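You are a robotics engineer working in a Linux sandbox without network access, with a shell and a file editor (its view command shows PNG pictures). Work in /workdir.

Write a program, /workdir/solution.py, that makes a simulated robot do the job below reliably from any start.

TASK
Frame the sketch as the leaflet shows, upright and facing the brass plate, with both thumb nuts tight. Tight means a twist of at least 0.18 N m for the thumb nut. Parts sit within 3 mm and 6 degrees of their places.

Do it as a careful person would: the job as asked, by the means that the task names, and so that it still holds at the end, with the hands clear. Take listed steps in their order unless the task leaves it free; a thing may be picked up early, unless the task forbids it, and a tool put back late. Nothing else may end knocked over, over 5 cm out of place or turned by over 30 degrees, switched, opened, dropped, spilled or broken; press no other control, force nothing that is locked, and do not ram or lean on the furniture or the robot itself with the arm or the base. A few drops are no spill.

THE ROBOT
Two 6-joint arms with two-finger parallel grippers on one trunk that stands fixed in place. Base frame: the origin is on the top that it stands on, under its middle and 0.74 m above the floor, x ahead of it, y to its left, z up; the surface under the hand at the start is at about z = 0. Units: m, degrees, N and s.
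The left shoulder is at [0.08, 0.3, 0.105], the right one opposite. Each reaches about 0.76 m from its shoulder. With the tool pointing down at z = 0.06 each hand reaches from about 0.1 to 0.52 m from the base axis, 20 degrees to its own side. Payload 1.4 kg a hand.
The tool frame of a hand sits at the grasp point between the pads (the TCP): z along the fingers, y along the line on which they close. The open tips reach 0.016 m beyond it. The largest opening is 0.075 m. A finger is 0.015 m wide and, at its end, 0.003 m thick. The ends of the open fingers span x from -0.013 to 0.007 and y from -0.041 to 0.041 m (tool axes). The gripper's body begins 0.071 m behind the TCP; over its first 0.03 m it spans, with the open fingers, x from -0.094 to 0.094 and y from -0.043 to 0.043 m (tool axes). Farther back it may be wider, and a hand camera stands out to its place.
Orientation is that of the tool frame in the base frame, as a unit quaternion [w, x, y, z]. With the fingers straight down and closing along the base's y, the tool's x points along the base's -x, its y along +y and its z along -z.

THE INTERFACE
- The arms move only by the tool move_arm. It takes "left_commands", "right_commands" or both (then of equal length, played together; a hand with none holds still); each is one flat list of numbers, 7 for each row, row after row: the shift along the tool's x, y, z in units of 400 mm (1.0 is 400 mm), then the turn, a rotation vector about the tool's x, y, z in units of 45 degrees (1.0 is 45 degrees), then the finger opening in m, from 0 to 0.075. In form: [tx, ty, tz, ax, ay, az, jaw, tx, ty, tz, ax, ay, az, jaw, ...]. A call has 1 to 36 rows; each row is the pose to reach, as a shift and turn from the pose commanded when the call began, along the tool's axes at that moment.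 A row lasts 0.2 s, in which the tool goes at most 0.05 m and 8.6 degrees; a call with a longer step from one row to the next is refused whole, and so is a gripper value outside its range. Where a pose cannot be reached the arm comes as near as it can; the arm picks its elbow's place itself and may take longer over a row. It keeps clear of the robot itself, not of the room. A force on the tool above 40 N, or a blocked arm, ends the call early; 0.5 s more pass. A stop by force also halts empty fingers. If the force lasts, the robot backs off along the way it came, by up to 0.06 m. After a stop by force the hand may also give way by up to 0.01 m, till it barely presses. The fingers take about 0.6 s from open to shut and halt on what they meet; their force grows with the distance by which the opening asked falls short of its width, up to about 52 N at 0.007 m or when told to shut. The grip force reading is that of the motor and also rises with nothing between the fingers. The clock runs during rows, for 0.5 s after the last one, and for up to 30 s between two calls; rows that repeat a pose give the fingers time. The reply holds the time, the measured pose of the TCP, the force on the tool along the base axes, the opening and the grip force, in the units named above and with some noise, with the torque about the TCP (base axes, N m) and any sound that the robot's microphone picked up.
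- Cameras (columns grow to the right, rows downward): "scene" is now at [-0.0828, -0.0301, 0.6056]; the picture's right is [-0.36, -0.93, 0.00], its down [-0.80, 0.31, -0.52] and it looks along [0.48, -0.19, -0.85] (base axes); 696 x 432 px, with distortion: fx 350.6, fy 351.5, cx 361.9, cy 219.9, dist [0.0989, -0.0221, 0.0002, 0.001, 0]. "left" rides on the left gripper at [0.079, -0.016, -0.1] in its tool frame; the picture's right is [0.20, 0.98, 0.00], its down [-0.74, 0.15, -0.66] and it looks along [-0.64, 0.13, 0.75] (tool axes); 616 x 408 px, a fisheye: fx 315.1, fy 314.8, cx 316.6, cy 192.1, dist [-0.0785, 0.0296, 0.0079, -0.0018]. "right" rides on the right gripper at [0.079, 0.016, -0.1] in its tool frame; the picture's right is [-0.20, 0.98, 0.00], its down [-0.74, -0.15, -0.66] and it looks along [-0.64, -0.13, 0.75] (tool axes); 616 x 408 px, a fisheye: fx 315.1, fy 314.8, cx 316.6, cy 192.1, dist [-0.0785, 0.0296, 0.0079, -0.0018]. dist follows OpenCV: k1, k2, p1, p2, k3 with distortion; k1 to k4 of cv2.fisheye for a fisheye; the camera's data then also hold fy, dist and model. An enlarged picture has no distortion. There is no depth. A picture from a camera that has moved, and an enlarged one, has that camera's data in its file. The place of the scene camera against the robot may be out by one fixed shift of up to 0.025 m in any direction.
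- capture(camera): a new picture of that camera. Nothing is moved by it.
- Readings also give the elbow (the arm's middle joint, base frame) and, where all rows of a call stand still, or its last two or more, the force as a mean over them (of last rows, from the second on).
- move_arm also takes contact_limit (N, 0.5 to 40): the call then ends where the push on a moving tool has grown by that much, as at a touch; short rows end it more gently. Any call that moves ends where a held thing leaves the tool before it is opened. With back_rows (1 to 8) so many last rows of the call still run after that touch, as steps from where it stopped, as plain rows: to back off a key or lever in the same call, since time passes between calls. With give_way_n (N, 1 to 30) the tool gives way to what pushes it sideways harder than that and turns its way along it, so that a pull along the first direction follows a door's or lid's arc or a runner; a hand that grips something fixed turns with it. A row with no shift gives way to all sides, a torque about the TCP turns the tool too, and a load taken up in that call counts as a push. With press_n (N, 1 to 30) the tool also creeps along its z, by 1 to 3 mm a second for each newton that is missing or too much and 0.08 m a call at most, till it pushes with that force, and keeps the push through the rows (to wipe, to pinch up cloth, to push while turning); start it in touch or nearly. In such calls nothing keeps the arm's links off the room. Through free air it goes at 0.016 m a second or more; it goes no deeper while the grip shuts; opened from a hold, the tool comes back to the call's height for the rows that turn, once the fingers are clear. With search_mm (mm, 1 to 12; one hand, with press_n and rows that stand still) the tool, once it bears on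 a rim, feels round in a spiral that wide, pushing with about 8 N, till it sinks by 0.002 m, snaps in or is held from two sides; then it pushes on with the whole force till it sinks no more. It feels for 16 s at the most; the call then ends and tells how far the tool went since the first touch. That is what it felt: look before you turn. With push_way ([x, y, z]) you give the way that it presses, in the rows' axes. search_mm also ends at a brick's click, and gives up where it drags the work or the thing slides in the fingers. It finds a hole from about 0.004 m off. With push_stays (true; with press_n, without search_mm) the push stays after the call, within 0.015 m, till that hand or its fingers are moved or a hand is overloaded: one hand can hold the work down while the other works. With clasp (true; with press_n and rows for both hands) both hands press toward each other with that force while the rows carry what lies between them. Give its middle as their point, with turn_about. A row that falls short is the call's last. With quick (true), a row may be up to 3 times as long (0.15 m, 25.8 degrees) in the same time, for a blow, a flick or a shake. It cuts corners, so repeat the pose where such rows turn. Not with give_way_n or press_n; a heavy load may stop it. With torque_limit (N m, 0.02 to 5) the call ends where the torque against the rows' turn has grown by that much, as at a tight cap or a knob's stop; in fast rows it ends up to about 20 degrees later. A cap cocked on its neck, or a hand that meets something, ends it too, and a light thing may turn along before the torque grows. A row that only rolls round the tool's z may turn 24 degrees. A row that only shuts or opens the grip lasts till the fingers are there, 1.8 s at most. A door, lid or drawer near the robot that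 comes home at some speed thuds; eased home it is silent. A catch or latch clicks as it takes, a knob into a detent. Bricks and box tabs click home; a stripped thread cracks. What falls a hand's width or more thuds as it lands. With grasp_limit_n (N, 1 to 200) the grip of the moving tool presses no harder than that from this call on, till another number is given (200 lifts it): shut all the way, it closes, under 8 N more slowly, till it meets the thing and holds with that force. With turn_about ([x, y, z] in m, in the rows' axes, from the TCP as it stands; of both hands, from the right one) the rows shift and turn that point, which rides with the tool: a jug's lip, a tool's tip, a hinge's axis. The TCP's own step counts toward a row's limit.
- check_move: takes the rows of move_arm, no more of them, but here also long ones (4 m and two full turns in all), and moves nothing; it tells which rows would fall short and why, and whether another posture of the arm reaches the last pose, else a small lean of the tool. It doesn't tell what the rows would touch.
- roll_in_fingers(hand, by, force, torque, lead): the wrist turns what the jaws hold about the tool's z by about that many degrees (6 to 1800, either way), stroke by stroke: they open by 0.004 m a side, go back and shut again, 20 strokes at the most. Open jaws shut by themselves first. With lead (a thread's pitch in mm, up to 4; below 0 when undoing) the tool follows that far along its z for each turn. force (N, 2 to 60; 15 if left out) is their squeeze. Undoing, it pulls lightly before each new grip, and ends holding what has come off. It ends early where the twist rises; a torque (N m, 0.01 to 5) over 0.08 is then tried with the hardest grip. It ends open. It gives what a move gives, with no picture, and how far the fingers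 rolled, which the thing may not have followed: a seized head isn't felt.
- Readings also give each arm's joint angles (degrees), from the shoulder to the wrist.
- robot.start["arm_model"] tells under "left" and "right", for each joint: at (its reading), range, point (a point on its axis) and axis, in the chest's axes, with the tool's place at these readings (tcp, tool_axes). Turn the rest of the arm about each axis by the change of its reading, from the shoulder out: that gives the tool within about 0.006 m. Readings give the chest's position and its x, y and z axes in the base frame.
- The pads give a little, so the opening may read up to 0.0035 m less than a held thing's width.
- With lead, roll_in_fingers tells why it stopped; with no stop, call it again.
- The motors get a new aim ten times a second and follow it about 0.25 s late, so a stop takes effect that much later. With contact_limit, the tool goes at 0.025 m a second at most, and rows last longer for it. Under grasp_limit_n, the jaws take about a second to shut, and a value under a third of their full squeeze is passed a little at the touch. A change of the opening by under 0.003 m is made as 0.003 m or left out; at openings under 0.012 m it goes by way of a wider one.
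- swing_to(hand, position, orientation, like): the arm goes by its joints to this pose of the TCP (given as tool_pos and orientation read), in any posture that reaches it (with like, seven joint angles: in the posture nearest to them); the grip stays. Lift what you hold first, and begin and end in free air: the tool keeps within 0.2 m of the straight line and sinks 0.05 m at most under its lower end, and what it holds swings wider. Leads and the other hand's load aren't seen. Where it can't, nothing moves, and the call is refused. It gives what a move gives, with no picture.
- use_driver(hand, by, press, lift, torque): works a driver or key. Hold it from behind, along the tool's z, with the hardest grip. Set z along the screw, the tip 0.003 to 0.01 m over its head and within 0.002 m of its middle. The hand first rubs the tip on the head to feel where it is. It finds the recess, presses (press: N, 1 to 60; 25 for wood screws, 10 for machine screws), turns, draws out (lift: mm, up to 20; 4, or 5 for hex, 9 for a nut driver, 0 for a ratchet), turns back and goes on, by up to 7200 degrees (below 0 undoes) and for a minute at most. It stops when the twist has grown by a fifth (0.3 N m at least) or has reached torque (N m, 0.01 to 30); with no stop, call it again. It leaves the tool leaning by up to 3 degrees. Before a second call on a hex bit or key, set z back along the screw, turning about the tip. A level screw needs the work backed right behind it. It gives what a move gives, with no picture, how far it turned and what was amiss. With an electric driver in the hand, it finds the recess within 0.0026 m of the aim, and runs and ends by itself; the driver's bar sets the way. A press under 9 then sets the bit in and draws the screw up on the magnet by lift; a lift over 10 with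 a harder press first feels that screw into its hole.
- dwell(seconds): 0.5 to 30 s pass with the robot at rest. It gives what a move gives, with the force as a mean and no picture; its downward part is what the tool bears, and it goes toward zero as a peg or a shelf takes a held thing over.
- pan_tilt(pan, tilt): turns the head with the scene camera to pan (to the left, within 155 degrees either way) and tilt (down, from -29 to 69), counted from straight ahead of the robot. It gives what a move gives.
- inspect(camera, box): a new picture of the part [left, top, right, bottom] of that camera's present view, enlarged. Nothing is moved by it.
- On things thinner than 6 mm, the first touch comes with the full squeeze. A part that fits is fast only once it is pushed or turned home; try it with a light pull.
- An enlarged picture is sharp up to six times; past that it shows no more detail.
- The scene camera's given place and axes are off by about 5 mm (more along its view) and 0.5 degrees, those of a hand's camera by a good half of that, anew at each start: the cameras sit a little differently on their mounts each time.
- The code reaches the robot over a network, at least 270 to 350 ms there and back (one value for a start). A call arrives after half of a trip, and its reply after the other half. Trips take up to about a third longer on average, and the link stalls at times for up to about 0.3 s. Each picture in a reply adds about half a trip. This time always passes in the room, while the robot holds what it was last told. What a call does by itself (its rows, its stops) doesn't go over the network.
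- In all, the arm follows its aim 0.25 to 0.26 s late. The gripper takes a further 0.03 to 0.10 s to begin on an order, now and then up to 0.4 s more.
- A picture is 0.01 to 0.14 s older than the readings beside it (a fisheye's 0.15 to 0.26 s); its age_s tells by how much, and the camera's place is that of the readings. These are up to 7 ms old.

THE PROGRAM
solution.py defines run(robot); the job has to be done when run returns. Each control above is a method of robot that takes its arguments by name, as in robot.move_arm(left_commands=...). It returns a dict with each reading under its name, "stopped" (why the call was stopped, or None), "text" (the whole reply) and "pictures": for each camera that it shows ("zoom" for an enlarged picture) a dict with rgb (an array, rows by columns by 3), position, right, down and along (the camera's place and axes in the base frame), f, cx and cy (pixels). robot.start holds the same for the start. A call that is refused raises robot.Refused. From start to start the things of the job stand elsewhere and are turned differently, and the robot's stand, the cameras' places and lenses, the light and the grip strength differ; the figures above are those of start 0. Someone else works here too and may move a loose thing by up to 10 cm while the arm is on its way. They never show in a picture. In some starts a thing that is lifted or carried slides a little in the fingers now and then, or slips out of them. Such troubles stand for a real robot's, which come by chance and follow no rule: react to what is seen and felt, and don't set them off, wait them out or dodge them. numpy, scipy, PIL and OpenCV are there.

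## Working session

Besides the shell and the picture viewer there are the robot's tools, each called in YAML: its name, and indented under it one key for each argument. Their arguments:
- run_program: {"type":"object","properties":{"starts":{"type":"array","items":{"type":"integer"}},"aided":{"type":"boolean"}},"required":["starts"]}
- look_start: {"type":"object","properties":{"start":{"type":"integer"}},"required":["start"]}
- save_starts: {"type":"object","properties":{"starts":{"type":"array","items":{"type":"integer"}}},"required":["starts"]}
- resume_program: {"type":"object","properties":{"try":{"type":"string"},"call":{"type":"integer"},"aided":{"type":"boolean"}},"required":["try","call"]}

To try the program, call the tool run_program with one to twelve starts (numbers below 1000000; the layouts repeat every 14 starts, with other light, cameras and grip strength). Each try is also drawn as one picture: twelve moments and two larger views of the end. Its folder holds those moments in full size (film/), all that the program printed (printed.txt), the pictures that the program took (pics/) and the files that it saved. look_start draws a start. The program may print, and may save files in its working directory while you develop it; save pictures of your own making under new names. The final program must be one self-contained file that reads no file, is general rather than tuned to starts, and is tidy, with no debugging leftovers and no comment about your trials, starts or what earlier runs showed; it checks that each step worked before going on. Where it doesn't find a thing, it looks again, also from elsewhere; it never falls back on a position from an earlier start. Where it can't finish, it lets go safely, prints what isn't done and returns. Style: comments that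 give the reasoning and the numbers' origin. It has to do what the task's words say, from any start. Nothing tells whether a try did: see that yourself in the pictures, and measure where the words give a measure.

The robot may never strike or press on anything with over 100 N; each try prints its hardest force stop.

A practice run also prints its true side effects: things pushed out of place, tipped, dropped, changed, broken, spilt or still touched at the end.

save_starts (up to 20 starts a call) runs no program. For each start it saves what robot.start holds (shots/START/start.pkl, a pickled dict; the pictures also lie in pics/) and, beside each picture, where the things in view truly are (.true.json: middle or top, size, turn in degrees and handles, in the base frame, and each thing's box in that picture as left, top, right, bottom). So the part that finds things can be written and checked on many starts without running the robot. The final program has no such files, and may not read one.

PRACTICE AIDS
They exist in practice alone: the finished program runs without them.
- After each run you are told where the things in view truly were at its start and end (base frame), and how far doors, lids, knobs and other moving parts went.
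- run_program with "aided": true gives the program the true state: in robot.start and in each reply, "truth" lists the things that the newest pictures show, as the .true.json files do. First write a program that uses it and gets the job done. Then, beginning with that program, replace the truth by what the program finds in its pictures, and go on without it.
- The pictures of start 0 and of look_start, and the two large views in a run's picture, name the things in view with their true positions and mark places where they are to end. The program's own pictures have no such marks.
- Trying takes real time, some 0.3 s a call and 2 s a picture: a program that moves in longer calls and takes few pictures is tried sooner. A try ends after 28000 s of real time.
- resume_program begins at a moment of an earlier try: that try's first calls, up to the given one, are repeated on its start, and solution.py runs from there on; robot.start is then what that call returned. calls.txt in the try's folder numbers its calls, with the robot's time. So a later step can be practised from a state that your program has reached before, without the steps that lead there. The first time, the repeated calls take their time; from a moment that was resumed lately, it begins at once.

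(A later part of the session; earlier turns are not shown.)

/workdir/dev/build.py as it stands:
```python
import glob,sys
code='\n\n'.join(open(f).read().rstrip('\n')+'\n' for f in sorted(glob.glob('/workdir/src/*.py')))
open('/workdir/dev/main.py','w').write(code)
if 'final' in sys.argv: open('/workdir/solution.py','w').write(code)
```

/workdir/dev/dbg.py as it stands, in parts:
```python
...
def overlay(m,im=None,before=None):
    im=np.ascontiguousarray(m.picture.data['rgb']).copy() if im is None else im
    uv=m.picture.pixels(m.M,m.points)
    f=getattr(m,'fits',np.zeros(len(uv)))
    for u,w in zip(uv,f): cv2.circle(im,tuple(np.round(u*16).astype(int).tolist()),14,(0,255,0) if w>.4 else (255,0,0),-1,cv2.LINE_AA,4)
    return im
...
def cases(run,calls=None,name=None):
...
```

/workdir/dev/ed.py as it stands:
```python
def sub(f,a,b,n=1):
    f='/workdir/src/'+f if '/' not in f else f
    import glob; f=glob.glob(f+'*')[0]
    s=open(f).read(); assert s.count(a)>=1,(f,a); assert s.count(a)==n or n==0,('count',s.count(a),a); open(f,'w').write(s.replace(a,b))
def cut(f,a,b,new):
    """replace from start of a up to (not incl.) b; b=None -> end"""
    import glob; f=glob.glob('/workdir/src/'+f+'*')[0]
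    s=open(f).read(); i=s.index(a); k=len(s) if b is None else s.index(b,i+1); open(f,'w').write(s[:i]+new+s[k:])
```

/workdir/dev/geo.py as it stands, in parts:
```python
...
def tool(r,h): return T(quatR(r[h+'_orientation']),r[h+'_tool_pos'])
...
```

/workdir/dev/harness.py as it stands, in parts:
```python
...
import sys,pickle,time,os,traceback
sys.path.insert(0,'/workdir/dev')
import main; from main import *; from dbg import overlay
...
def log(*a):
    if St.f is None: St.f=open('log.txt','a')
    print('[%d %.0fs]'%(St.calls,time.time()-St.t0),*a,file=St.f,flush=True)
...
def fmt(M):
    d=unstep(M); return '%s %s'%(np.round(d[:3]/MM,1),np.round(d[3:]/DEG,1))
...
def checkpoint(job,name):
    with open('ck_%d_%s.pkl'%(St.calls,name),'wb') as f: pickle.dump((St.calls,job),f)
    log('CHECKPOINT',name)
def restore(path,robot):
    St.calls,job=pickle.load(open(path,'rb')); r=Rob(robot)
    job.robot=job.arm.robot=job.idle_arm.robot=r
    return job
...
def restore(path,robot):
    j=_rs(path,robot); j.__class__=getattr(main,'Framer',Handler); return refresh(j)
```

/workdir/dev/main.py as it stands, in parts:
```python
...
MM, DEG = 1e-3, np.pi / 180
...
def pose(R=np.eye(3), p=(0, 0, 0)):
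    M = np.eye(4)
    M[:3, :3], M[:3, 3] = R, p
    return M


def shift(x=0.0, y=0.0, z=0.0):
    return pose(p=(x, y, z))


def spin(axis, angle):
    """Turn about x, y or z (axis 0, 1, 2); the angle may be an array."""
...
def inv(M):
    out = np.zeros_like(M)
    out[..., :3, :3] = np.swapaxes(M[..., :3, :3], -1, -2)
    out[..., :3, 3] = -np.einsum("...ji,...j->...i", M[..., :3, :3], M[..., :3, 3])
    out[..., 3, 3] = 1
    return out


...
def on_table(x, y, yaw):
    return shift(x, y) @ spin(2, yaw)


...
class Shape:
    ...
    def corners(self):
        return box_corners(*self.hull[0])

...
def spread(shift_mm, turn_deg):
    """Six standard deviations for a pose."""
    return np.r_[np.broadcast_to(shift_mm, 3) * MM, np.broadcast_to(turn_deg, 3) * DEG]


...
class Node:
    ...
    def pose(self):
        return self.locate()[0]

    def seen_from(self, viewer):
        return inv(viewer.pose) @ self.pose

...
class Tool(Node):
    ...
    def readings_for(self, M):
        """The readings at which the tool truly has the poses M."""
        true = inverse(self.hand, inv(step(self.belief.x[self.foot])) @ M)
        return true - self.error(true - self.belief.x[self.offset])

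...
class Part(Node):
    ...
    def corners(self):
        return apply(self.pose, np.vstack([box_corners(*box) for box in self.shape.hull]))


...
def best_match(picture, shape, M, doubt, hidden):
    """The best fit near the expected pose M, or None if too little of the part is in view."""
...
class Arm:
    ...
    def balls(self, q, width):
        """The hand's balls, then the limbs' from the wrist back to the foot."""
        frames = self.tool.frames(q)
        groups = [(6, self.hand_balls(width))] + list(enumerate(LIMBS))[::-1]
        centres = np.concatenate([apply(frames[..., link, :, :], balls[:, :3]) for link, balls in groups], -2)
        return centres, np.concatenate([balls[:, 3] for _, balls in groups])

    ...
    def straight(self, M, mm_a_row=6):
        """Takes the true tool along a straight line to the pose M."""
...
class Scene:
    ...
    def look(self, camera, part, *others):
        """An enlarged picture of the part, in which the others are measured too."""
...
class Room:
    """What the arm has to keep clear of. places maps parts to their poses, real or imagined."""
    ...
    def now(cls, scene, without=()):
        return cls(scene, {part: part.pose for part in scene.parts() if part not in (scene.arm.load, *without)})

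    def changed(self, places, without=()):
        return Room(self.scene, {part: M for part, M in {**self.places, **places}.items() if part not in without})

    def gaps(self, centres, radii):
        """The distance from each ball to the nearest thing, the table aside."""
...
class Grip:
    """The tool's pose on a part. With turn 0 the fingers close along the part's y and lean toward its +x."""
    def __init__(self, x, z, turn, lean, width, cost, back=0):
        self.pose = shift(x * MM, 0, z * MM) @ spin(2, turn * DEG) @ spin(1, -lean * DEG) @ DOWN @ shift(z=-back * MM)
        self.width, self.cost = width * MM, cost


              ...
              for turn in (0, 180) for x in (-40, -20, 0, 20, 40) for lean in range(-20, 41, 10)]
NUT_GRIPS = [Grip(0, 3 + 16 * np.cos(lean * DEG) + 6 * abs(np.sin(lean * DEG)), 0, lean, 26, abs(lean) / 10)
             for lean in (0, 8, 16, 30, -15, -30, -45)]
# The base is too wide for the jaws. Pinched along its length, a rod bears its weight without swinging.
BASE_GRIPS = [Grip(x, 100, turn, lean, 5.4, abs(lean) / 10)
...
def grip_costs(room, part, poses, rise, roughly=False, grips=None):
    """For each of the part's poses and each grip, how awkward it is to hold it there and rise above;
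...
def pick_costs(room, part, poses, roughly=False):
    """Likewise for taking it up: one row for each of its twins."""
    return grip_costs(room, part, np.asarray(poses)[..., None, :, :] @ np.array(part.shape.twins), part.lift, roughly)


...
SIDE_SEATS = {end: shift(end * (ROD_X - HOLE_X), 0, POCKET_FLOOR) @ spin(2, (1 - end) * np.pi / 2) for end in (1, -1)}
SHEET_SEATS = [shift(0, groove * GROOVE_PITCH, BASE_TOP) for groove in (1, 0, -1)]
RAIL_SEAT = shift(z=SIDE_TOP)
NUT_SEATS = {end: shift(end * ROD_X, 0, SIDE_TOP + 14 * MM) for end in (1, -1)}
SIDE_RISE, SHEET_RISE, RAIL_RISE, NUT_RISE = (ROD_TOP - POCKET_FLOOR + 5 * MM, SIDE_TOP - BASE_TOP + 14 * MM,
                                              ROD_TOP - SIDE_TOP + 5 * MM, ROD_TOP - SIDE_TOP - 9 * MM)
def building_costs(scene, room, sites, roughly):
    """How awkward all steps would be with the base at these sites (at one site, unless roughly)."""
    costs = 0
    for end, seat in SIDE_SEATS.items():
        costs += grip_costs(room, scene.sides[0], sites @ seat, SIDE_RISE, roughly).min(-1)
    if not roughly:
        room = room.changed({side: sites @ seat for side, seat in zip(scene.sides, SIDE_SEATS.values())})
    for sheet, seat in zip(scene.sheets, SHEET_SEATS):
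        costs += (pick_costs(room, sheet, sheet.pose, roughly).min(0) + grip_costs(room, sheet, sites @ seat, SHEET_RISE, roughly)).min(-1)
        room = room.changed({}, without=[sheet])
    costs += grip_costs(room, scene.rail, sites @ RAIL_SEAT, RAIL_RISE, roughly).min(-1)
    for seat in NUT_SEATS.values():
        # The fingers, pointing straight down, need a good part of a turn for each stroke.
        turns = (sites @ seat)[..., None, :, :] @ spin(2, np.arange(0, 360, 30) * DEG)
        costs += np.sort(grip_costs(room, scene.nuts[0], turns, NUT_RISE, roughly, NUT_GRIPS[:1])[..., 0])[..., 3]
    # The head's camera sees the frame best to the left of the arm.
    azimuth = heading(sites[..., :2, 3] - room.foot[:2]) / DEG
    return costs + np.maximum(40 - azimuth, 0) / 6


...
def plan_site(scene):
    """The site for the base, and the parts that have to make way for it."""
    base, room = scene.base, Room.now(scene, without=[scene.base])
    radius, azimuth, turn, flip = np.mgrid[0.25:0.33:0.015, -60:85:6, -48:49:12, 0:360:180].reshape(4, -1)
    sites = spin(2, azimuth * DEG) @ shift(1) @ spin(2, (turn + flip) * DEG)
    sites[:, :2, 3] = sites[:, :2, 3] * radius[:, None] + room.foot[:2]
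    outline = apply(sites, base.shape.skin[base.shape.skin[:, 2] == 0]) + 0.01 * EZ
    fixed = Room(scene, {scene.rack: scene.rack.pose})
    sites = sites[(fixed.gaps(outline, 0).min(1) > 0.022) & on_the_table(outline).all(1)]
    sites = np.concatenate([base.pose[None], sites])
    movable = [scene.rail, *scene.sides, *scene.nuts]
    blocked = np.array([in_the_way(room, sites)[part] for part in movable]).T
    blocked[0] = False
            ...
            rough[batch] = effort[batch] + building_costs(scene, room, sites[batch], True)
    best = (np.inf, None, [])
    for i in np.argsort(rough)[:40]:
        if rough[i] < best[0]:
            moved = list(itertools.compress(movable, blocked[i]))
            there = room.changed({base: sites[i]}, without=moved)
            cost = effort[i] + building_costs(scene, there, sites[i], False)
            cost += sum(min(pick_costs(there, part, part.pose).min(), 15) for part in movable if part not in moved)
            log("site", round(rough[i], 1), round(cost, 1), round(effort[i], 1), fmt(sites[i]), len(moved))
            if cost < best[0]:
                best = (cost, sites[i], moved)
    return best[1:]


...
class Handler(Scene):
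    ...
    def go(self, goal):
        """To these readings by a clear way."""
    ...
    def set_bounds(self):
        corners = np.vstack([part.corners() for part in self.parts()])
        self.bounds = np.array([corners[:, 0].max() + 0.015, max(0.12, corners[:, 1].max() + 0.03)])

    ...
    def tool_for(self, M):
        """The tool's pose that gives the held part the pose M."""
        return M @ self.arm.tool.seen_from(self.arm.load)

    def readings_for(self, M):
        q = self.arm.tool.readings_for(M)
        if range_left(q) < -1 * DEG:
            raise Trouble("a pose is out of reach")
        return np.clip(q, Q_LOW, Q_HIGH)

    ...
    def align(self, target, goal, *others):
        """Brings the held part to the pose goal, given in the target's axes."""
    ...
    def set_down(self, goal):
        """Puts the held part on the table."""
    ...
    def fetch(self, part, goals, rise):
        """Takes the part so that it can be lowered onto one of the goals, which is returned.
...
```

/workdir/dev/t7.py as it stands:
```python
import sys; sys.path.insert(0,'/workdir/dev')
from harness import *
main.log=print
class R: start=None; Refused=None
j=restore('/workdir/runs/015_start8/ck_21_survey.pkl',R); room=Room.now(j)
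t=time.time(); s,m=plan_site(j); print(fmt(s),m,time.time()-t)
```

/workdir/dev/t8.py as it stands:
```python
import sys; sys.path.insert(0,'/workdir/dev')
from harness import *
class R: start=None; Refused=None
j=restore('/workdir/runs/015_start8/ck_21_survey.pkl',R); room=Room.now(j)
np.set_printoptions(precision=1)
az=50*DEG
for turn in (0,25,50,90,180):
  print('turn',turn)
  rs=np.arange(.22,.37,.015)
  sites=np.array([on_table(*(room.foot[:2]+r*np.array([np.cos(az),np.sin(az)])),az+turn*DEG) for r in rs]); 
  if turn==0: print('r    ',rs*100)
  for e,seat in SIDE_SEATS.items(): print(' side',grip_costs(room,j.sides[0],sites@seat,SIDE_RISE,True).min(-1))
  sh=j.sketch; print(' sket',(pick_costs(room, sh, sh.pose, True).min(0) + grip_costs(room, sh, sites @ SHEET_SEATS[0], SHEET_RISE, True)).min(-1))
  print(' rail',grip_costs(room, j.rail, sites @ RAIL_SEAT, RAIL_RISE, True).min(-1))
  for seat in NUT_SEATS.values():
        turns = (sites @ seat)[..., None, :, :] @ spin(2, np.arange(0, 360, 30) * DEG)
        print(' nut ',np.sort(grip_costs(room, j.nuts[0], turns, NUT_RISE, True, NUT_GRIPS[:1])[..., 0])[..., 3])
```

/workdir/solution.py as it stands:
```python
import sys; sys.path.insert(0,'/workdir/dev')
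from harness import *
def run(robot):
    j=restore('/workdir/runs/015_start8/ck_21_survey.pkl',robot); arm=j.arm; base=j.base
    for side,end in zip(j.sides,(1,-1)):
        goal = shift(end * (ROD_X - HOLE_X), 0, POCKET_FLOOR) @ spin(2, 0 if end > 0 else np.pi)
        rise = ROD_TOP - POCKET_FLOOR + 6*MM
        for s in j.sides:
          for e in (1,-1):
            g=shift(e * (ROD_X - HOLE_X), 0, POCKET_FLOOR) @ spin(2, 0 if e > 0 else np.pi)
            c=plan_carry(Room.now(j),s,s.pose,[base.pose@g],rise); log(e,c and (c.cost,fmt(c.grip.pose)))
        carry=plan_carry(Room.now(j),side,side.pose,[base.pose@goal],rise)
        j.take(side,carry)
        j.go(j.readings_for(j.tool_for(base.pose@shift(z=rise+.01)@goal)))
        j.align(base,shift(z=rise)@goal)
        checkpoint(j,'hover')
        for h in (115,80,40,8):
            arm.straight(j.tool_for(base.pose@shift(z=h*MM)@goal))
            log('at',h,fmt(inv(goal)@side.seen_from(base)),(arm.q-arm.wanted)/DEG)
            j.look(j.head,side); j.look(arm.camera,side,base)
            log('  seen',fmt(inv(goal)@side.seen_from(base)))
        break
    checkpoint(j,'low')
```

```bash
cd /workdir; python - <<'E'
import sys; sys.path.insert(0,'dev')
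from ed import *
cut('70','NUT_GRIPS = [','# The base is too wide','''# Leaning by 15 degrees puts the wrist right above the nut, so that the arm hardly moves while it turns it.
NUT_GRIPS = [Grip(0, 3 + 16 * np.cos(lean * DEG) + 6 * abs(np.sin(lean * DEG)), 0, lean, 26, abs(lean - 15) / 6)
             for lean in (15, 25, 0, -15, -30, -45)]
''')
sub('70','The fingers, pointing straight down, need','The fingers need')
sub('70','[..., 0])[..., 3]','[..., 0])[..., 4]')
sub('70','-48:49:12, 0:360:180].reshape(4, -1)','120:241:12].reshape(3, -1)')
sub('70','radius, azimuth, turn, flip =','radius, azimuth, turn =')
sub('70','(turn + flip) * DEG','turn * DEG')
sub('70','0.25:0.33:0.015','0.23:0.36:0.015')
E
python dev/build.py; sed -i 's/for turn in (0,25,50,90,180)/for turn in (180,205,230,150,120)/; s/\[\.\.\., 3\]/[..., 4]/' dev/t8.py; python dev/t8.py; python dev/t7.py
```

```text
turn 180
 side [0.2 0.2 0.2 0.  0.  0.  0.  0.  0.  0. ]
 side [0. 0. 0. 0. 0. 0. 0. 0. 0. 0.]
 sket [0.2 0.2 0.2 0.2 0.2 0.2 0.2 0.2 0.2 0.2]
 rail [0.  0.  0.  0.  0.  0.  0.  0.  0.  0.3]
 nut  [inf inf 2.7 2.  1.5 1.  0.7 0.4 0.3 0.2]
 nut  [0.3 0.5 0.7 1.2 1.7 2.4 inf inf inf inf]
turn 205
 side [inf 3.  1.  0.6 0.4 0.4 0.1 0.1 0.1 0.1]
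 side [0.  0.  0.  0.  0.  0.  0.  0.  0.  0.1]
 sket [0.3 0.3 0.3 0.3 0.3 0.3 0.3 0.3 0.3 0.3]
 rail [0.  0.  0.  0.  0.  0.  0.  0.  0.3 0.3]
 nut  [inf inf 2.8 2.2 1.6 1.2 0.8 0.6 0.4 0.4]
 nut  [1.5 1.7 1.9 2.3 2.8 inf inf inf inf inf]
turn 230
 side [0.4 0.4 0.2 0.2 0.2 0.2 0.2 0.2 0.2 0.2]
 side [0.1 0.1 0.1 0.1 0.2 0.4 0.4 0.4 0.4 0.4]
 sket [3.7 2.6 2.  1.7 1.3 1.1 1.1 1.1 1.1 1.1]
 rail [0.3 0.3 0.3 0.3 0.3 0.3 0.3 0.3 0.3 0.3]
 nut  [inf 2.6 2.  1.5 1.1 0.8 0.6 0.5 0.4 0.5]
 nut  [1.1 1.3 1.5 1.8 2.2 2.8 inf inf inf inf]
turn 150
 side [inf 4.  2.1 0.7 0.4 0.4 0.4 0.2 0.1 0.1]
 side [0.  0.  0.  0.  0.  0.  0.  0.  0.  0.2]
 sket [0.3 0.3 0.3 0.3 0.3 0.3 0.3 0.3 0.3 0.3]
 rail [0.  0.  0.  0.  0.  0.  0.  0.1 0.3 0.3]
 nut  [inf inf 3.2 2.6 2.1 1.7 1.4 1.1 1.  1. ]
 nut  [1.2 1.3 1.5 1.8 2.3 2.9 inf inf inf inf]
turn 120
 side [0.2 0.2 0.2 0.2 0.2 0.2 0.2 0.2 0.2 0.2]
 side [0.4 0.4 0.4 0.4 0.4 0.4 0.4 0.4 0.5 0.5]
 sket [inf inf 5.  4.2 3.5 2.9 2.6 2.3 2.1 2. ]
 rail [0.3 0.3 0.3 0.3 0.3 0.3 0.3 0.3 0.3 0.3]
 nut  [2.9 2.6 2.4 2.2 2.1 1.9 1.8 1.8 1.9 2.1]
 nut  [2.  2.  2.  2.1 2.3 2.6 3.1 inf inf inf]
site 9.3 inf 4.8 [180.8 -75.9   0. ] [  -0.   -0. -120.] 0
site 9.3 inf 5.3 [188.3 -62.9   0. ] [  -0.   -0. -120.] 0
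site 9.4 inf 4.9 [158.  -64.2   0. ] [  -0.   -0. -114.] 0
site 9.4 inf 5.4 [164.1 -50.5   0. ] [  -0.   -0. -114.] 0
site 9.5 inf 5.0 [134.1 -55.1   0. ] [  -0.   -0. -108.] 0
site 9.6 28.0 4.0 [170.2 -36.8   0. ] [  -0.   -0. -138.] 0
site 9.6 28.0 4.0 [164.1 -50.5   0. ] [  -0.   -0. -138.] 0
site 9.7 28.1 4.1 [143.3 -26.5   0. ] [  -0.   -0. -132.] 0
site 9.7 28.1 4.1 [138.7 -40.8   0. ] [  -0.   -0. -132.] 0
site 10.0 28.5 4.0 [164.1 -50.5   0. ] [  -0.   -0. -150.] 0
site 10.1 28.5 4.7 [211.2 -77.7   0. ] [ -0.  -0. -90.] 0
site 10.1 28.5 4.7 [188.3 -62.9   0. ] [  0.   0. -84.] 0
site 10.1 28.5 4.8 [232.3 -94.8   0. ] [ -0.  -0. -96.] 0
site 10.1 28.6 4.8 [164.1 -50.5   0. ] [  0.   0. -78.] 0
site 10.2 28.7 3.9 [158.  -64.2   0. ] [  -0.   -0. -138.] 0
site 10.3 28.8 4.0 [134.1 -55.1   0. ] [  -0.   -0. -132.] 0
site 10.5 28.9 5.1 [220.  -65.6   0. ] [ -0.  -0. -90.] 0
site 10.5 28.9 5.1 [195.8 -49.9   0. ] [  0.   0. -84.] 0
site 10.5 29.0 5.1 [170.2 -36.8   0. ] [  0.   0. -78.] 0
site 10.6 29.0 4.4 [202.4 -89.9   0. ] [ -0.  -0. -90.] 0
site 10.6 29.0 4.5 [180.8 -75.9   0. ] [  0.   0. -84.] 0
site 10.6 29.0 5.2 [143.3 -26.5   0. ] [  0.   0. -72.] 0
site 10.7 29.1 4.5 [ 222.3 -106.     0. ] [ -0.  -0. -96.] 0
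site 10.7 29.1 4.5 [158.  -64.2   0. ] [  0.   0. -78.] 0
site 11.1 29.6 5.0 [211.2 -77.7   0. ] [  -0.   -0. -102.] 0
site 11.2 29.6 5.0 [188.3 -62.9   0. ] [ -0.  -0. -96.] 0
site 11.2 29.7 5.0 [164.1 -50.5   0. ] [ -0.  -0. -90.] 0
site 11.3 29.8 5.1 [138.7 -40.8   0. ] [  0.   0. -84.] 0
site 11.5 29.9 3.9 [158.  -64.2   0. ] [  -0.   -0. -150.] 0
site 11.5 31.7 4.6 [202.4 -89.9   0. ] [  -0.   -0. -102.] 0
site 11.6 31.8 4.6 [180.8 -75.9   0. ] [ -0.  -0. -96.] 0
site 11.6 30.1 5.1 [170.2 -36.8   0. ] [  -0.   -0. -126.] 0
site 11.7 30.2 5.2 [143.3 -26.5   0. ] [  -0.   -0. -120.] 0
site 11.8 31.9 4.7 [158.  -64.2   0. ] [ -0.  -0. -90.] 0
site 11.9 32.1 4.8 [134.1 -55.1   0. ] [  0.   0. -84.] 0
site 13.3 31.7 4.3 [ 193.5 -102.     0. ] [ -0.  -0. -90.] 0
site 13.3 31.8 4.3 [173.3 -88.9   0. ] [  0.   0. -84.] 0
site 13.3 31.8 4.4 [ 212.2 -117.1    0. ] [ -0.  -0. -96.] 0
site 13.4 31.9 4.4 [151.9 -77.9   0. ] [  0.   0. -78.] 0
site 13.4 inf 3.8 [173.3 -88.9   0. ] [  -0.   -0. -168.] 0
[170.2 -36.8   0. ] [  -0.   -0. -138.] [] 6.191537380218506
```

```bash
cd /workdir; cat > dev/t8.py <<'E'
import sys; sys.path.insert(0,'/workdir/dev')
from harness import *
class R: start=None; Refused=None
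j=restore('/workdir/runs/015_start8/ck_21_survey.pkl',R); room=Room.now(j)
np.set_printoptions(precision=1)
print(j.bounds)
for p in [j.base,j.rail,*j.sides,*j.nuts,*j.sheets]:
    print(p.name,pick_costs(room,p,p.pose,True).min(),pick_costs(room,p,p.pose).min())
for s in ((.1808,-.0759,-120),(.17,-.037,-138)):
  site=on_table(s[0],s[1],s[2]*DEG); r=room.changed({j.base:site})
  for e,seat in SIDE_SEATS.items(): print(' side',grip_costs(r,j.sides[0],site@seat,SIDE_RISE).min(-1))
  for seat in NUT_SEATS.values():
        turns = (site @ seat)[..., None, :, :] @ spin(2, np.arange(0, 360, 30) * DEG)
        print(' nut ',grip_costs(r, j.nuts[0], turns, NUT_RISE, False, NUT_GRIPS[:1])[..., 0])
  print(' rail',grip_costs(r, j.rail, site @ RAIL_SEAT, RAIL_RISE).min(-1))
  r=r.changed({side: site @ seat for side, seat in zip(j.sides, SIDE_SEATS.values())})
  for sheet, seat in zip(j.sheets, SHEET_SEATS): print(' sheet',(pick_costs(r, sheet, sheet.pose).min(0) + grip_costs(r, sheet, site @ seat, SHEET_RISE)).min(-1))
E
python dev/t8.py
```

```text
[0.5 0.2]
base 0.828140048979018 0.828140048979018
top rail 0.5207984224077332 inf
side 0.10292231351434615 0.10292231351434615
side 0.004695359141389335 0.004695359141389335
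thumb nut 0.0002072636784994616 1.640809020930639
thumb nut 0.00020955647677419357 0.8640347737475266
sketch 0.24304566029313046 0.24304566029313046
mount 0.2378738551912596 0.2378738551912596
pane 0.2306550298834033 0.2306550298834033
 side inf
 side 0.4130302655170745
 nut  [inf inf inf inf 2.7 0.2 0.  0.3 2.9 inf inf inf]
 nut  [inf inf inf inf 0.5 0.  0.  0.  0.6 inf inf inf]
 rail 0.0008646893647619619
 sheet 0.2466789432892311
 sheet 0.2391257478164588
 sheet 0.230762710411539
 side 0.3165759461417929
 side 0.8338576782068774
 nut  [inf inf inf inf inf 1.5 0.  0.  0.  1.  inf inf]
 nut  [inf inf inf inf inf 0.  0.  0.  0.  2.9 inf inf]
 rail 0.00145437346997484
 sheet 0.2724088984507606
 sheet 0.27374872071182105
 sheet 0.27326525729909157
```

```bash
cd /workdir; cat > dev/t8.py <<'E'
import sys; sys.path.insert(0,'/workdir/dev')
from harness import *
class R: start=None; Refused=None
j=restore('/workdir/runs/015_start8/ck_21_survey.pkl',R); room=Room.now(j,without=[j.rail])
print(j.bounds*1000)
p=j.rail; c=pick_costs(room,p,p.pose,True)
for t,g in zip(*np.nonzero(np.isfinite(c))):
    if t: continue
    q=j.arm.tool.readings_for(p.pose@p.grips[g].pose); C,r=j.arm.balls(q,p.opening); C,r=C[:-5],r[:-5]; G=room.gaps(C,r); i=G.argmin()
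    print(fmt(p.grips[g].pose),q/DEG,round(c[t,g],1),round(G[i]*1000),i,len(G),C[i]*1000,r[i])
E
python dev/t8.py | head -12
```

```text
[455.   218.39]
[-40.    0.   20.1] [  -0. -160.   -0.] [ 71.28  49.92  63.1   63.88  18.07 -96.64] 1.6 -5 83 122 [210.11 209.24  52.85] 0.014
[-40.    0.   19.8] [  -0. -170.   -0.] [ 68.2   51.39  57.16  69.66   8.13 -99.33] 1.3 -4 83 122 [217.21 208.23  68.92] 0.014
[-20.    0.   20.1] [  -0. -160.   -0.] [ 73.66  49.37  64.01  64.32  18.19 -94.13] 1.3 -8 83 122 [190.31 212.04  52.85] 0.014
[-20.    0.   19.8] [  -0. -170.   -0.] [ 70.54  50.28  59.1   69.19   8.2  -96.96] 0.9 -7 83 122 [197.41 211.04  68.92] 0.014
[-20.   0.  19.] [  0. 180.   0.] [  67.23   52.78   52.49   75.18   -1.62 -100.14] 3.7 -5 83 122 [207.21 209.65  82.99] 0.014
[ 0.   0.  20.1] [  -0. -160.   -0.] [ 76.08  49.05  64.49  64.98  18.28 -91.58] 0.9 -10 83 122 [170.51 214.84  52.86] 0.014
[ 0.   0.  19.8] [  -0. -170.   -0.] [ 72.91  49.45  60.52  68.97   8.26 -94.56] 0.5 -9 83 122 [177.61 213.84  68.92] 0.014
[ 0.  0. 19.] [  0. 180.   0.] [ 69.55  51.29  55.14  73.98  -1.63 -97.82] 2.5 -8 83 122 [187.41 212.45  82.99] 0.014
[20.   0.  20.1] [  -0. -160.   -0.] [ 78.5   48.98  64.55  65.84  18.33 -89.01] 1.3 -24 112 122 [156.54 245.03 162.42] 0.042
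[20.   0.  19.8] [  -0. -170.   -0.] [ 75.32  48.88  61.47  68.97   8.31 -92.13] 0.9 -12 83 122 [157.8  216.64  68.93] 0.014
[20.  0. 19.] [  0. 180.   0.] [ 71.92  50.12  57.19  73.06  -1.63 -95.46] 2.3 -11 83 122 [167.6  215.26  82.99] 0.014
```

```bash
cd /workdir; python - <<'E'
import sys; sys.path.insert(0,'dev')
from ed import *
sub('80','max(0.12, corners[:, 1].max() + 0.03)','max(0.13, corners[:, 1].max() + 0.06)')
sub('70','''            log("site", round(rough[i], 1), round(cost, 1), round(effort[i], 1), fmt(sites[i]), len(moved))
            if cost < best[0]:
''','''            if cost < best[0]:
                log("site", round(rough[i], 1), round(cost, 1), round(effort[i], 1), fmt(sites[i]), len(moved))
''')
E
python dev/build.py
cat > solution.py <<'E'
import sys; sys.path.insert(0,'/workdir/dev')
from harness import *
def run(robot):
    j=restore('/workdir/runs/015_start8/ck_21_survey.pkl',robot); arm=j.arm; base=j.base; j.set_bounds()
    site,moved=plan_site(j)
    j.set_down(j.fetch(base,[site],base.lift))
    j.look(j.head,base); log('base off by',fmt(inv(site)@base.pose))
    checkpoint(j,'base')
    for side,end in zip(j.sides,(-1,1)):
        goal=SIDE_SEATS[end]; rise=SIDE_RISE
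        j.fetch(side,[base.pose@goal],rise)
        j.go(j.readings_for(j.tool_for(base.pose@shift(z=rise+.01)@goal)))
        j.align(base,shift(z=rise)@goal)
        checkpoint(j,'hover')
        for h in (115,80,40,8):
            arm.straight(j.tool_for(base.pose@shift(z=h*MM)@goal))
            log('at',h,fmt(inv(goal)@side.seen_from(base)),(arm.q-arm.wanted)/DEG)
            j.look(j.head,side); j.look(arm.camera,side,base)
            log('  seen',fmt(inv(goal)@side.seen_from(base)))
        break
    checkpoint(j,'low')
E
```

```text
(no output)
```

resume_program:
  try: "015_start8"
  call: 21
  aided: true

```text
start 8: the program ran to its end; ended at 174 s after 52 calls; force stops 0; side effects: fr stile0 is still touched; picture: runs/017_start8/film.png
truly, at the start (base frame, m): frame base middle [0.174, -0.122, 0.073], turned -144.0 degrees; frame side middle [0.363, -0.299, 0.051], turned 34.0 degrees; frame side middle [0.424, -0.243, 0.051], turned 13.0 degrees; ball and cone sketch middle [0.411, -0.089, 0.053], turned -87.0 degrees; window mount middle [0.371, -0.091, 0.053], turned -87.0 degrees; acrylic pane middle [0.331, -0.094, 0.053], turned -87.0 degrees; top rail middle [0.264, 0.147, 0.007], turned -9.0 degrees; thumb nut middle [0.235, -0.301, 0.009], turned -58.0 degrees; thumb nut middle [0.292, -0.272, 0.009], turned 122.0 degrees; manikin chest middle [0.351, 0.41, 0.05], turned -90.0 degrees; manikin forearm middle [0.281, 0.377, 0.052], turned -90.0 degrees; manikin forearm middle [0.281, 0.447, 0.052], turned -90.0 degrees; framing leaflet middle [0.575, -0.176, 0.133], turned -87.0 degrees; peg board middle [0.283, 0.45, 0.021], turned -90.0 degrees; sheet rack middle [0.369, -0.092, 0.012], turned -87.0 degrees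; manikin upper arm middle [0.213, 0.413, 0.033], turned -90.0 degrees
truly, at the end (base frame, m): frame base middle [0.177, -0.044, 0.073], turned -138.0 degrees; frame side middle [0.233, 0.007, 0.079], turned 42.0 degrees; frame side middle [0.424, -0.243, 0.051], turned 13.0 degrees; ball and cone sketch middle [0.411, -0.089, 0.053], turned -87.0 degrees; window mount middle [0.371, -0.091, 0.053], turned -87.0 degrees; acrylic pane middle [0.331, -0.094, 0.053], turned -87.0 degrees; top rail middle [0.264, 0.147, 0.007], turned -9.0 degrees; thumb nut middle [0.235, -0.301, 0.009], turned -58.0 degrees; thumb nut middle [0.292, -0.272, 0.009], turned 122.0 degrees; manikin chest middle [0.351, 0.41, 0.05], turned -90.0 degrees; manikin forearm middle [0.281, 0.377, 0.052], turned -90.0 degrees; sheet rack middle [0.369, -0.092, 0.012], turned -87.0 degrees; manikin forearm middle [0.281, 0.447, 0.052], turned -90.0 degrees; peg board middle [0.283, 0.45, 0.021], turned -90.0 degrees; manikin upper arm middle [0.213, 0.413, 0.033], turned -90.0 degrees; manikin thigh middle [0.351, 0.525, 0.05], turned -90.0 degrees
```

```bash
cd /workdir; dev/l | cut -c1-200
```

```text
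[21 2s] site 9.6 14.8 4.0 [170.2 -36.8   0. ] [  -0.   -0. -138.] 0
[21 6s] plan 1.6626779675247114 [-79.   0. 100.] [ 119.3 -119.3   15.7] None
[24 10s]    see right base True n384 q0.78 s2 c0.95 [0.3 0.5 1.3] [ 0.1  0.2 -0.1]
[25 12s] hover [-0.5 -0.4  1.5] [ 0.2 -0.1  0.1] [-0.01 -0.05 -0.21  0.04 -0.03 -0.02]
[26 12s] down [ 0.2  1.2 -2.4] [-0.4 -0.  -0. ]
[27 13s]    see right base True n380 q0.79 s1 c0.96 [ 0.3 -0.4  0.1] [-0.  -0.1  0. ]
[28 14s] width 0.0051 55.5
[30 16s]    see right base True n367 q0.83 s7 c0.95 [-0.4  0.2 -1.6] [-0.3  1.2  0.2]
[32 17s]    see right base True n368 q0.84 s1 c0.94 [-0.  0. -0.] [0.  0.1 0. ]
[34 20s] above spot [-1.6  4.1  3.8] [0.8 0.2 0.1]
[35 21s] on spot [-2.9  0.7  1.8] [0.1 0.5 0. ]
[38 23s]    see right base True n374 q0.81 s1 c0.93 [-0.9  1.   0.8] [-0.1  0.   0.9]
[39 24s]    see scene base True n387 q0.89 s4 c0.94 [-1.1  0.3  0.5] [-0.   0.1 -0. ]
[39 24s] base off by [-3.8  1.5  0. ] [0. 0. 1.]
[39 24s] CHECKPOINT base
[39 24s] plan 0.9379735921929575 [ 0.  0. 82.] [  0. 152.   0.] None
[41 26s]    see right side True n628 q0.61 s13 c0.80 [ 3.4 -0.5  0.2] [-0.1  0.4 -0.5]
[42 28s] hover [-1.1  2.1 -0.7] [-0.6 -0.1  0.2] [-0.01 -0.16 -0.18  0.12 -0.28 -0.03]
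[43 28s] down [-1.3 -0.  -1.5] [ 0.1 -0.2  0. ]
[44 29s]    see right side True n635 q0.59 s5 c0.83 [ 0.4  0.7 -0.5] [0.2 0.  0. ]
[45 30s] width 0.0351 54.6
[47 32s]    see right side True n560 q0.62 s2 c0.85 [ 2.   0.3 -0.5] [ 0.4 -0.2 -0.1]
[50 37s] settled [-0.6  1.2 -0.8] [0.3 0.2 0.1] [-0.03  0.03  0.06 -0.03 -0.06 -0.  ]
[51 37s]    see scene base True n402 q0.88 s1 c0.93 [ 0.1 -0.1  0.3] [0. 0. 0.]
[52 38s]    see scene side True n267 q0.73 s4 c1.00 [-1.2  0.9 -1.5] [ 0.   0.3 -0.2]
[53 38s]    see right base True n30 q0.74 s20 c1.00 [-0.4  1.3 -1.7] [ 0.2 -0.2 -0.2]
[53 39s]    see right side True n630 q0.58 s1 c0.87 [0.  0.1 0. ] [ 0.  -0.1  0. ]
[53 39s] seen [-2.8  3.2 -0.4] [0.4 0.5 0.1] [0.27 0.14 0.48 0.11 0.16 0.2 ]
[54 41s] settled [-0.7 -1.3  0.4] [-0.1 -0.  -0.2] [-0.03 -0.1   0.05  0.06  0.1   0.04]
[55 42s]    see scene base True n396 q0.89 s1 c0.95 [ 0.  -0.   0.2] [ 0.  0. -0.]
[56 42s]    see scene side True n256 q0.53 s2 c1.00 [-0.2  0.5 -0.2] [0.1 0.  0.1]
[57 43s]    see right base True n19 q0.93 s0 c1.00 [-0.   0.1 -0.1] [ 0. -0. -0.]
[57 43s]    see right side True n631 q0.50 s1 c0.79 [0. 0. 0.] [-0. -0.  0.]
[57 43s] seen [-1.  -0.7  0.3] [-0.1 -0.  -0.1] [0.24 0.12 0.43 0.11 0.15 0.16]
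[58 45s] settled [-0.6 -0.6 -0.3] [-0.2  0.  -0.1] [ 0.05 -0.06  0.11 -0.01  0.13  0.04]
[59 46s]    see scene base True n397 q0.89 s0 c0.93 [ 0.  -0.   0.1] [ 0. -0. -0.]
[60 46s]    see scene side True n257 q0.52 s0 c1.00 [-0.   0.1 -0. ] [ 0. -0.  0.]
[61 47s]    see right base True n19 q0.93 s0 c1.00 [ 0.  -0.1  0.1] [-0.  0.  0.]
[61 47s]    see right side True n631 q0.50 s0 c0.79 [-0.  0.  0.] [-0.  0. -0.]
[61 47s] seen [-0.6 -0.5 -0.4] [-0.2  0.  -0.1] [0.22 0.11 0.41 0.1  0.14 0.14]
[61 47s] CHECKPOINT hover
[62 48s] at 115 [  0.   -0.1 112.2] [-0.2  0.7 -0.1] [ 0.01  0.71 -0.32  0.39  0.05  0.09]
[63 49s]    see scene side True n253 q0.57 s3 c1.00 [-0.  -0.1  0.7] [ 0.1 -0.1 -0. ]
[64 49s]    see right base True n41 q0.76 s2 c1.00 [ 0.1 -0.2  0.3] [-0.  0.  0.]
[64 49s]    see right side True n630 q0.50 s0 c0.76 [-0.  0.  0.] [-0.  0. -0.]
[64 49s]   seen [  0.2  -0.4 112.6] [-0.2  0.6 -0.1]
[65 50s] at 80 [-0.  -0.3 78.5] [-0.3  0.7 -0.1] [ 0.02  0.8  -0.79  0.67  0.09  0.06]
[66 51s]    see scene side True n235 q0.60 s2 c1.00 [ 0.3 -0.2  0.9] [ 0.  -0.2 -0. ]
[67 52s]    see right base True n60 q0.84 s0 c1.00 [-0.1  0.1 -0. ] [0. 0. 0.]
[67 52s]    see right side True n632 q0.53 s0 c0.73 [-0.  0.  0.] [-0. -0. -0.]
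[67 52s]   seen [ 0.3 -0.4 79.3] [-0.2  0.6 -0.1]
[68 53s] at 40 [ 2.5  0.5 46. ] [ 0.  -0.6 -0.1] [ 0.06 -0.21 -1.09  0.58  0.2   0.04]
[69 54s]    see scene side True n229 q0.72 s11 c1.00 [-2.  -0.1 -2.5] [-0.1  0.5  0.1]
[70 54s]    see right base False n158 q0.24 s1 c1.00 [-0.1  0.1 -0. ] [ 0.  0. -0.]
[70 55s]    see right side True n631 q0.51 s0 c0.71 [-0. -0.  0.] [-0. -0. -0.]
[70 55s]   seen [ 0.5  0.4 43.5] [-0.1 -0.2  0. ]
[71 56s] at 8 [ 2.4  0.  14.1] [ 0.1 -0.6 -0.1] [-0.04 -0.34 -0.69  0.65  0.16  0.02]
[72 56s]    see scene side True n198 q0.71 s3 c1.00 [-0.2 -0.5 -0.3] [-0.1  0.1  0. ]
[73 57s]    see right base False n135 q0.61 s10 c0.00 [-0.5  0.4 -1.2] [ 0.1 -0.1 -0. ]
[73 57s]    see right side True n627 q0.47 s0 c0.74 [-0. -0.  0.] [-0.  0. -0.]
[73 57s]   seen [ 2.2 -0.4 13.9] [ 0.  -0.5 -0.1]
[73 57s] CHECKPOINT low
```

```bash
cd /workdir; dev/v 017 3 520 0041 0047 0052 0053 0056 0070 0072 0073
```

```text
11
```

View /tmp/a.png

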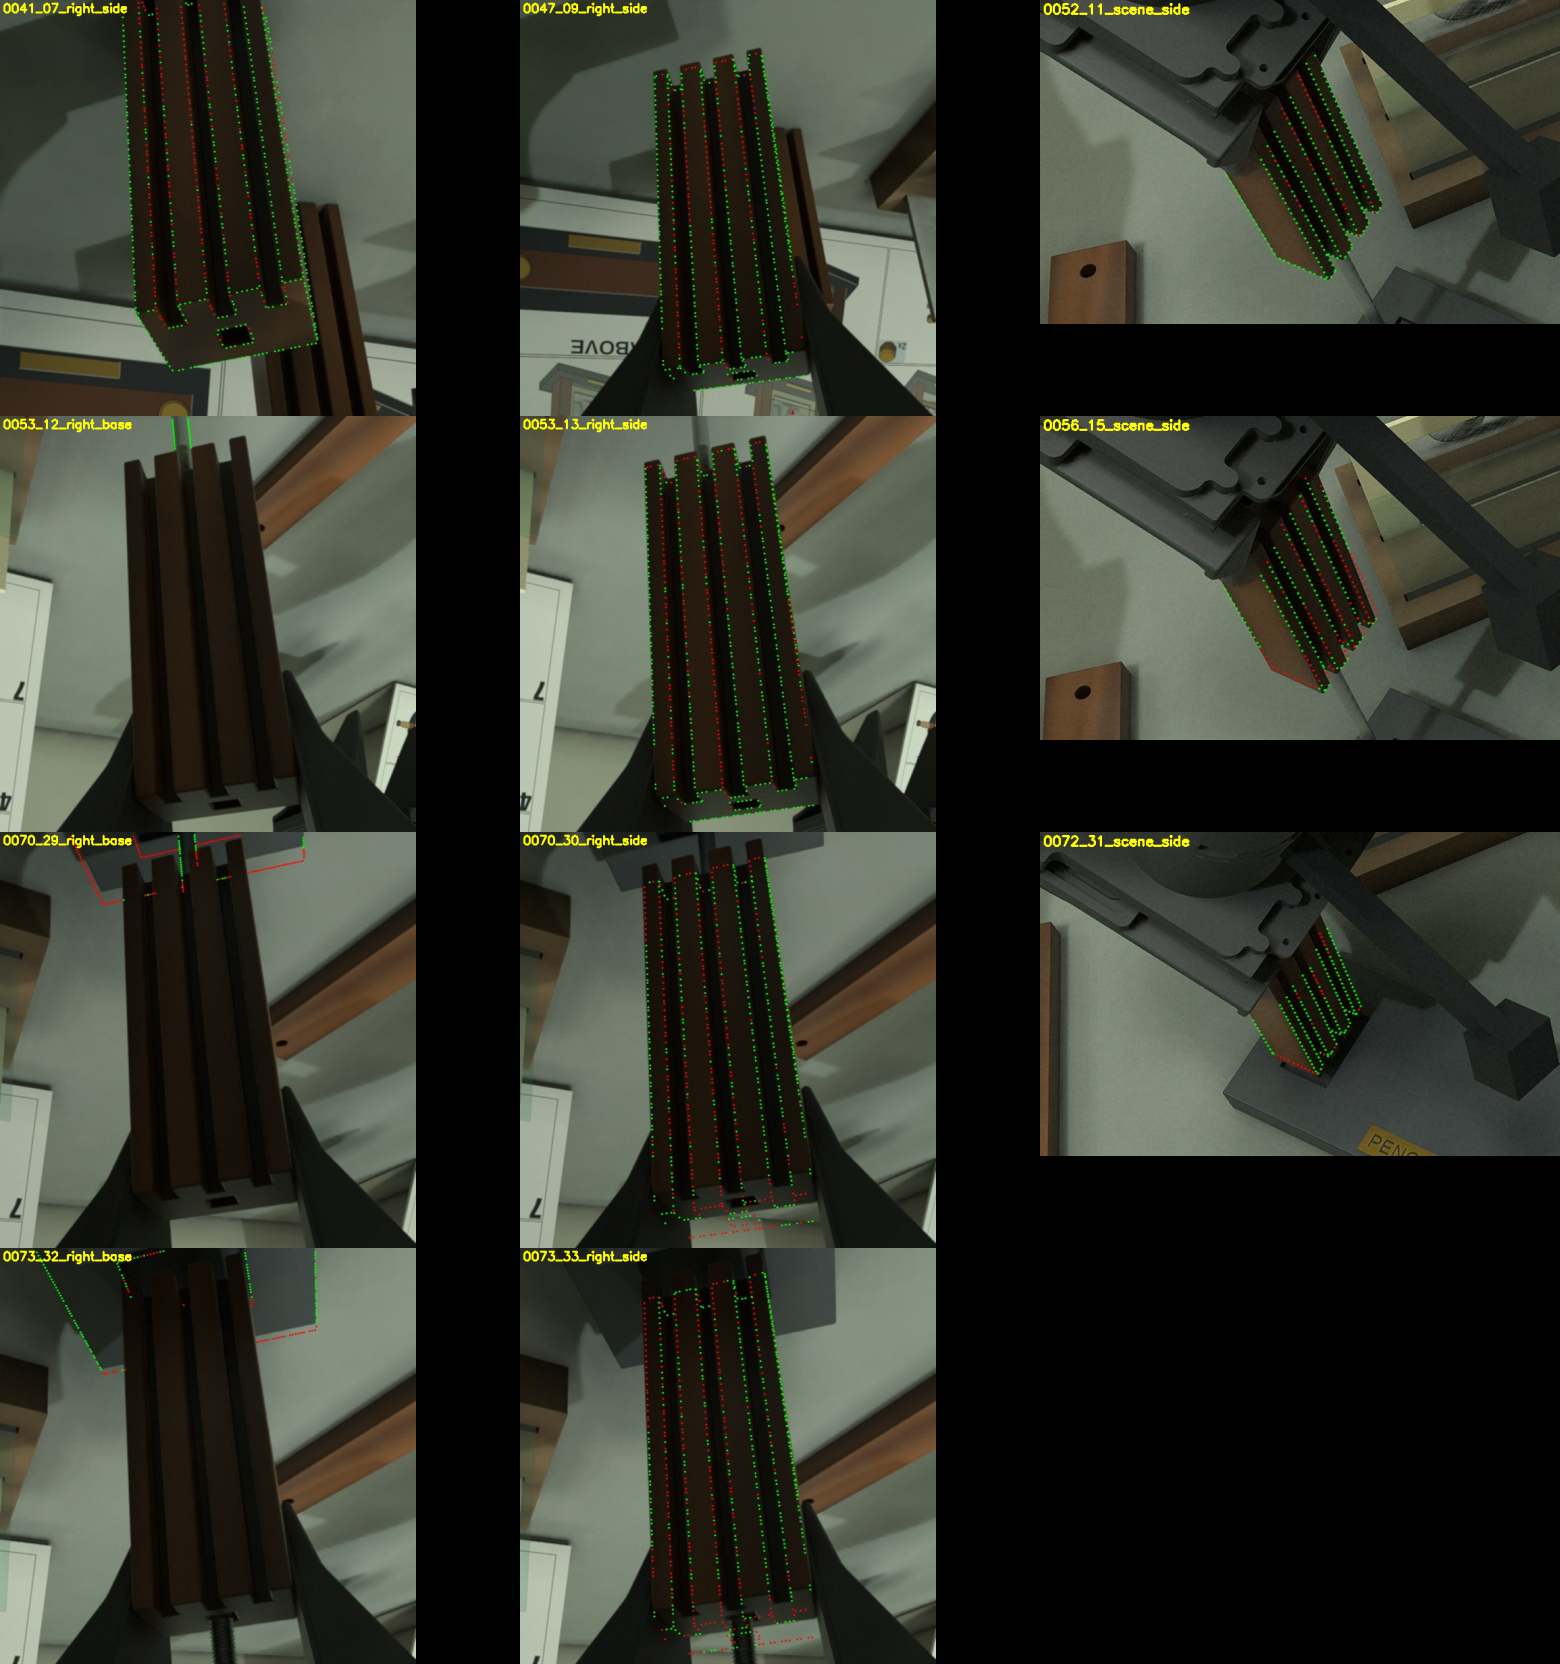

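```bash
cd /workdir; cat > dev/t9.py <<'E'
import sys; sys.path.insert(0,'/workdir/dev')
from harness import *; from dbg import *
ims=[]
for call,name,p,sh,M,S,h in cases('017',[41,44,47,53,57,64,67,70,73],'side'):
    m=best_match(p,sh,M,S+np.diag(spread(2,2)**2),h); print(call,'%.2f'%m.quality,fmt(inv(M)@m.M),'|',fmt(m.M))
    if call in(47,53,70): ims.append(cv2.resize(overlay(m),None,fx=1.6,fy=1.6,interpolation=cv2.INTER_CUBIC)[:,100:-60])
sheet(ims,'/tmp/a.png',3,560,900)
E
python dev/t9.py
```

```text
41 0.62 [ 3.9 -0.6 -0.8] [ 0.   0.8 -1. ] | [ -23.9 -133.6  183.5] [-93.2 -73.  -58.8]
44 0.63 [ 0.5  0.3 -0.6] [-0.   0.2 -0.3] | [-10.1 -83.5 164.7] [-93.6 -73.2 -57. ]
47 0.62 [ 0.3  0.4 -0.3] [ 0.5  0.4 -0.4] | [ -9.9 -83.7 165. ] [-92.9 -73.3 -56.9]
53 0.60 [-1.8  0.6  0.3] [0.2 0.3 0.4] | [ -9.6 -83.6 164.8] [-93.1 -73.1 -56.5]
57 0.67 [ 0.8  0.5 -4.7] [ 0.2 -1.6  0.6] | [ -9.7 -87.4 169. ] [-94.6 -74.1 -55. ]
64 0.68 [ 0.7  0.5 -4.7] [ 0.2 -1.6  0.6] | [ -9.7 -87.3 168.9] [-94.6 -74.2 -55. ]
67 0.69 [ 0.7  0.5 -4.6] [ 0.2 -1.6  0.5] | [ -9.7 -87.3 168.8] [-94.7 -74.2 -55. ]
70 0.70 [-2.1 -0.1 -4.5] [-0.1  0.5  0.1] | [-10.7 -88.  166.2] [-93.2 -73.2 -57. ]
73 0.66 [-2.9  0.  -4.2] [-0.1  0.6  0.4] | [-10.7 -88.  165.4] [-93.4 -72.7 -56.9]
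```

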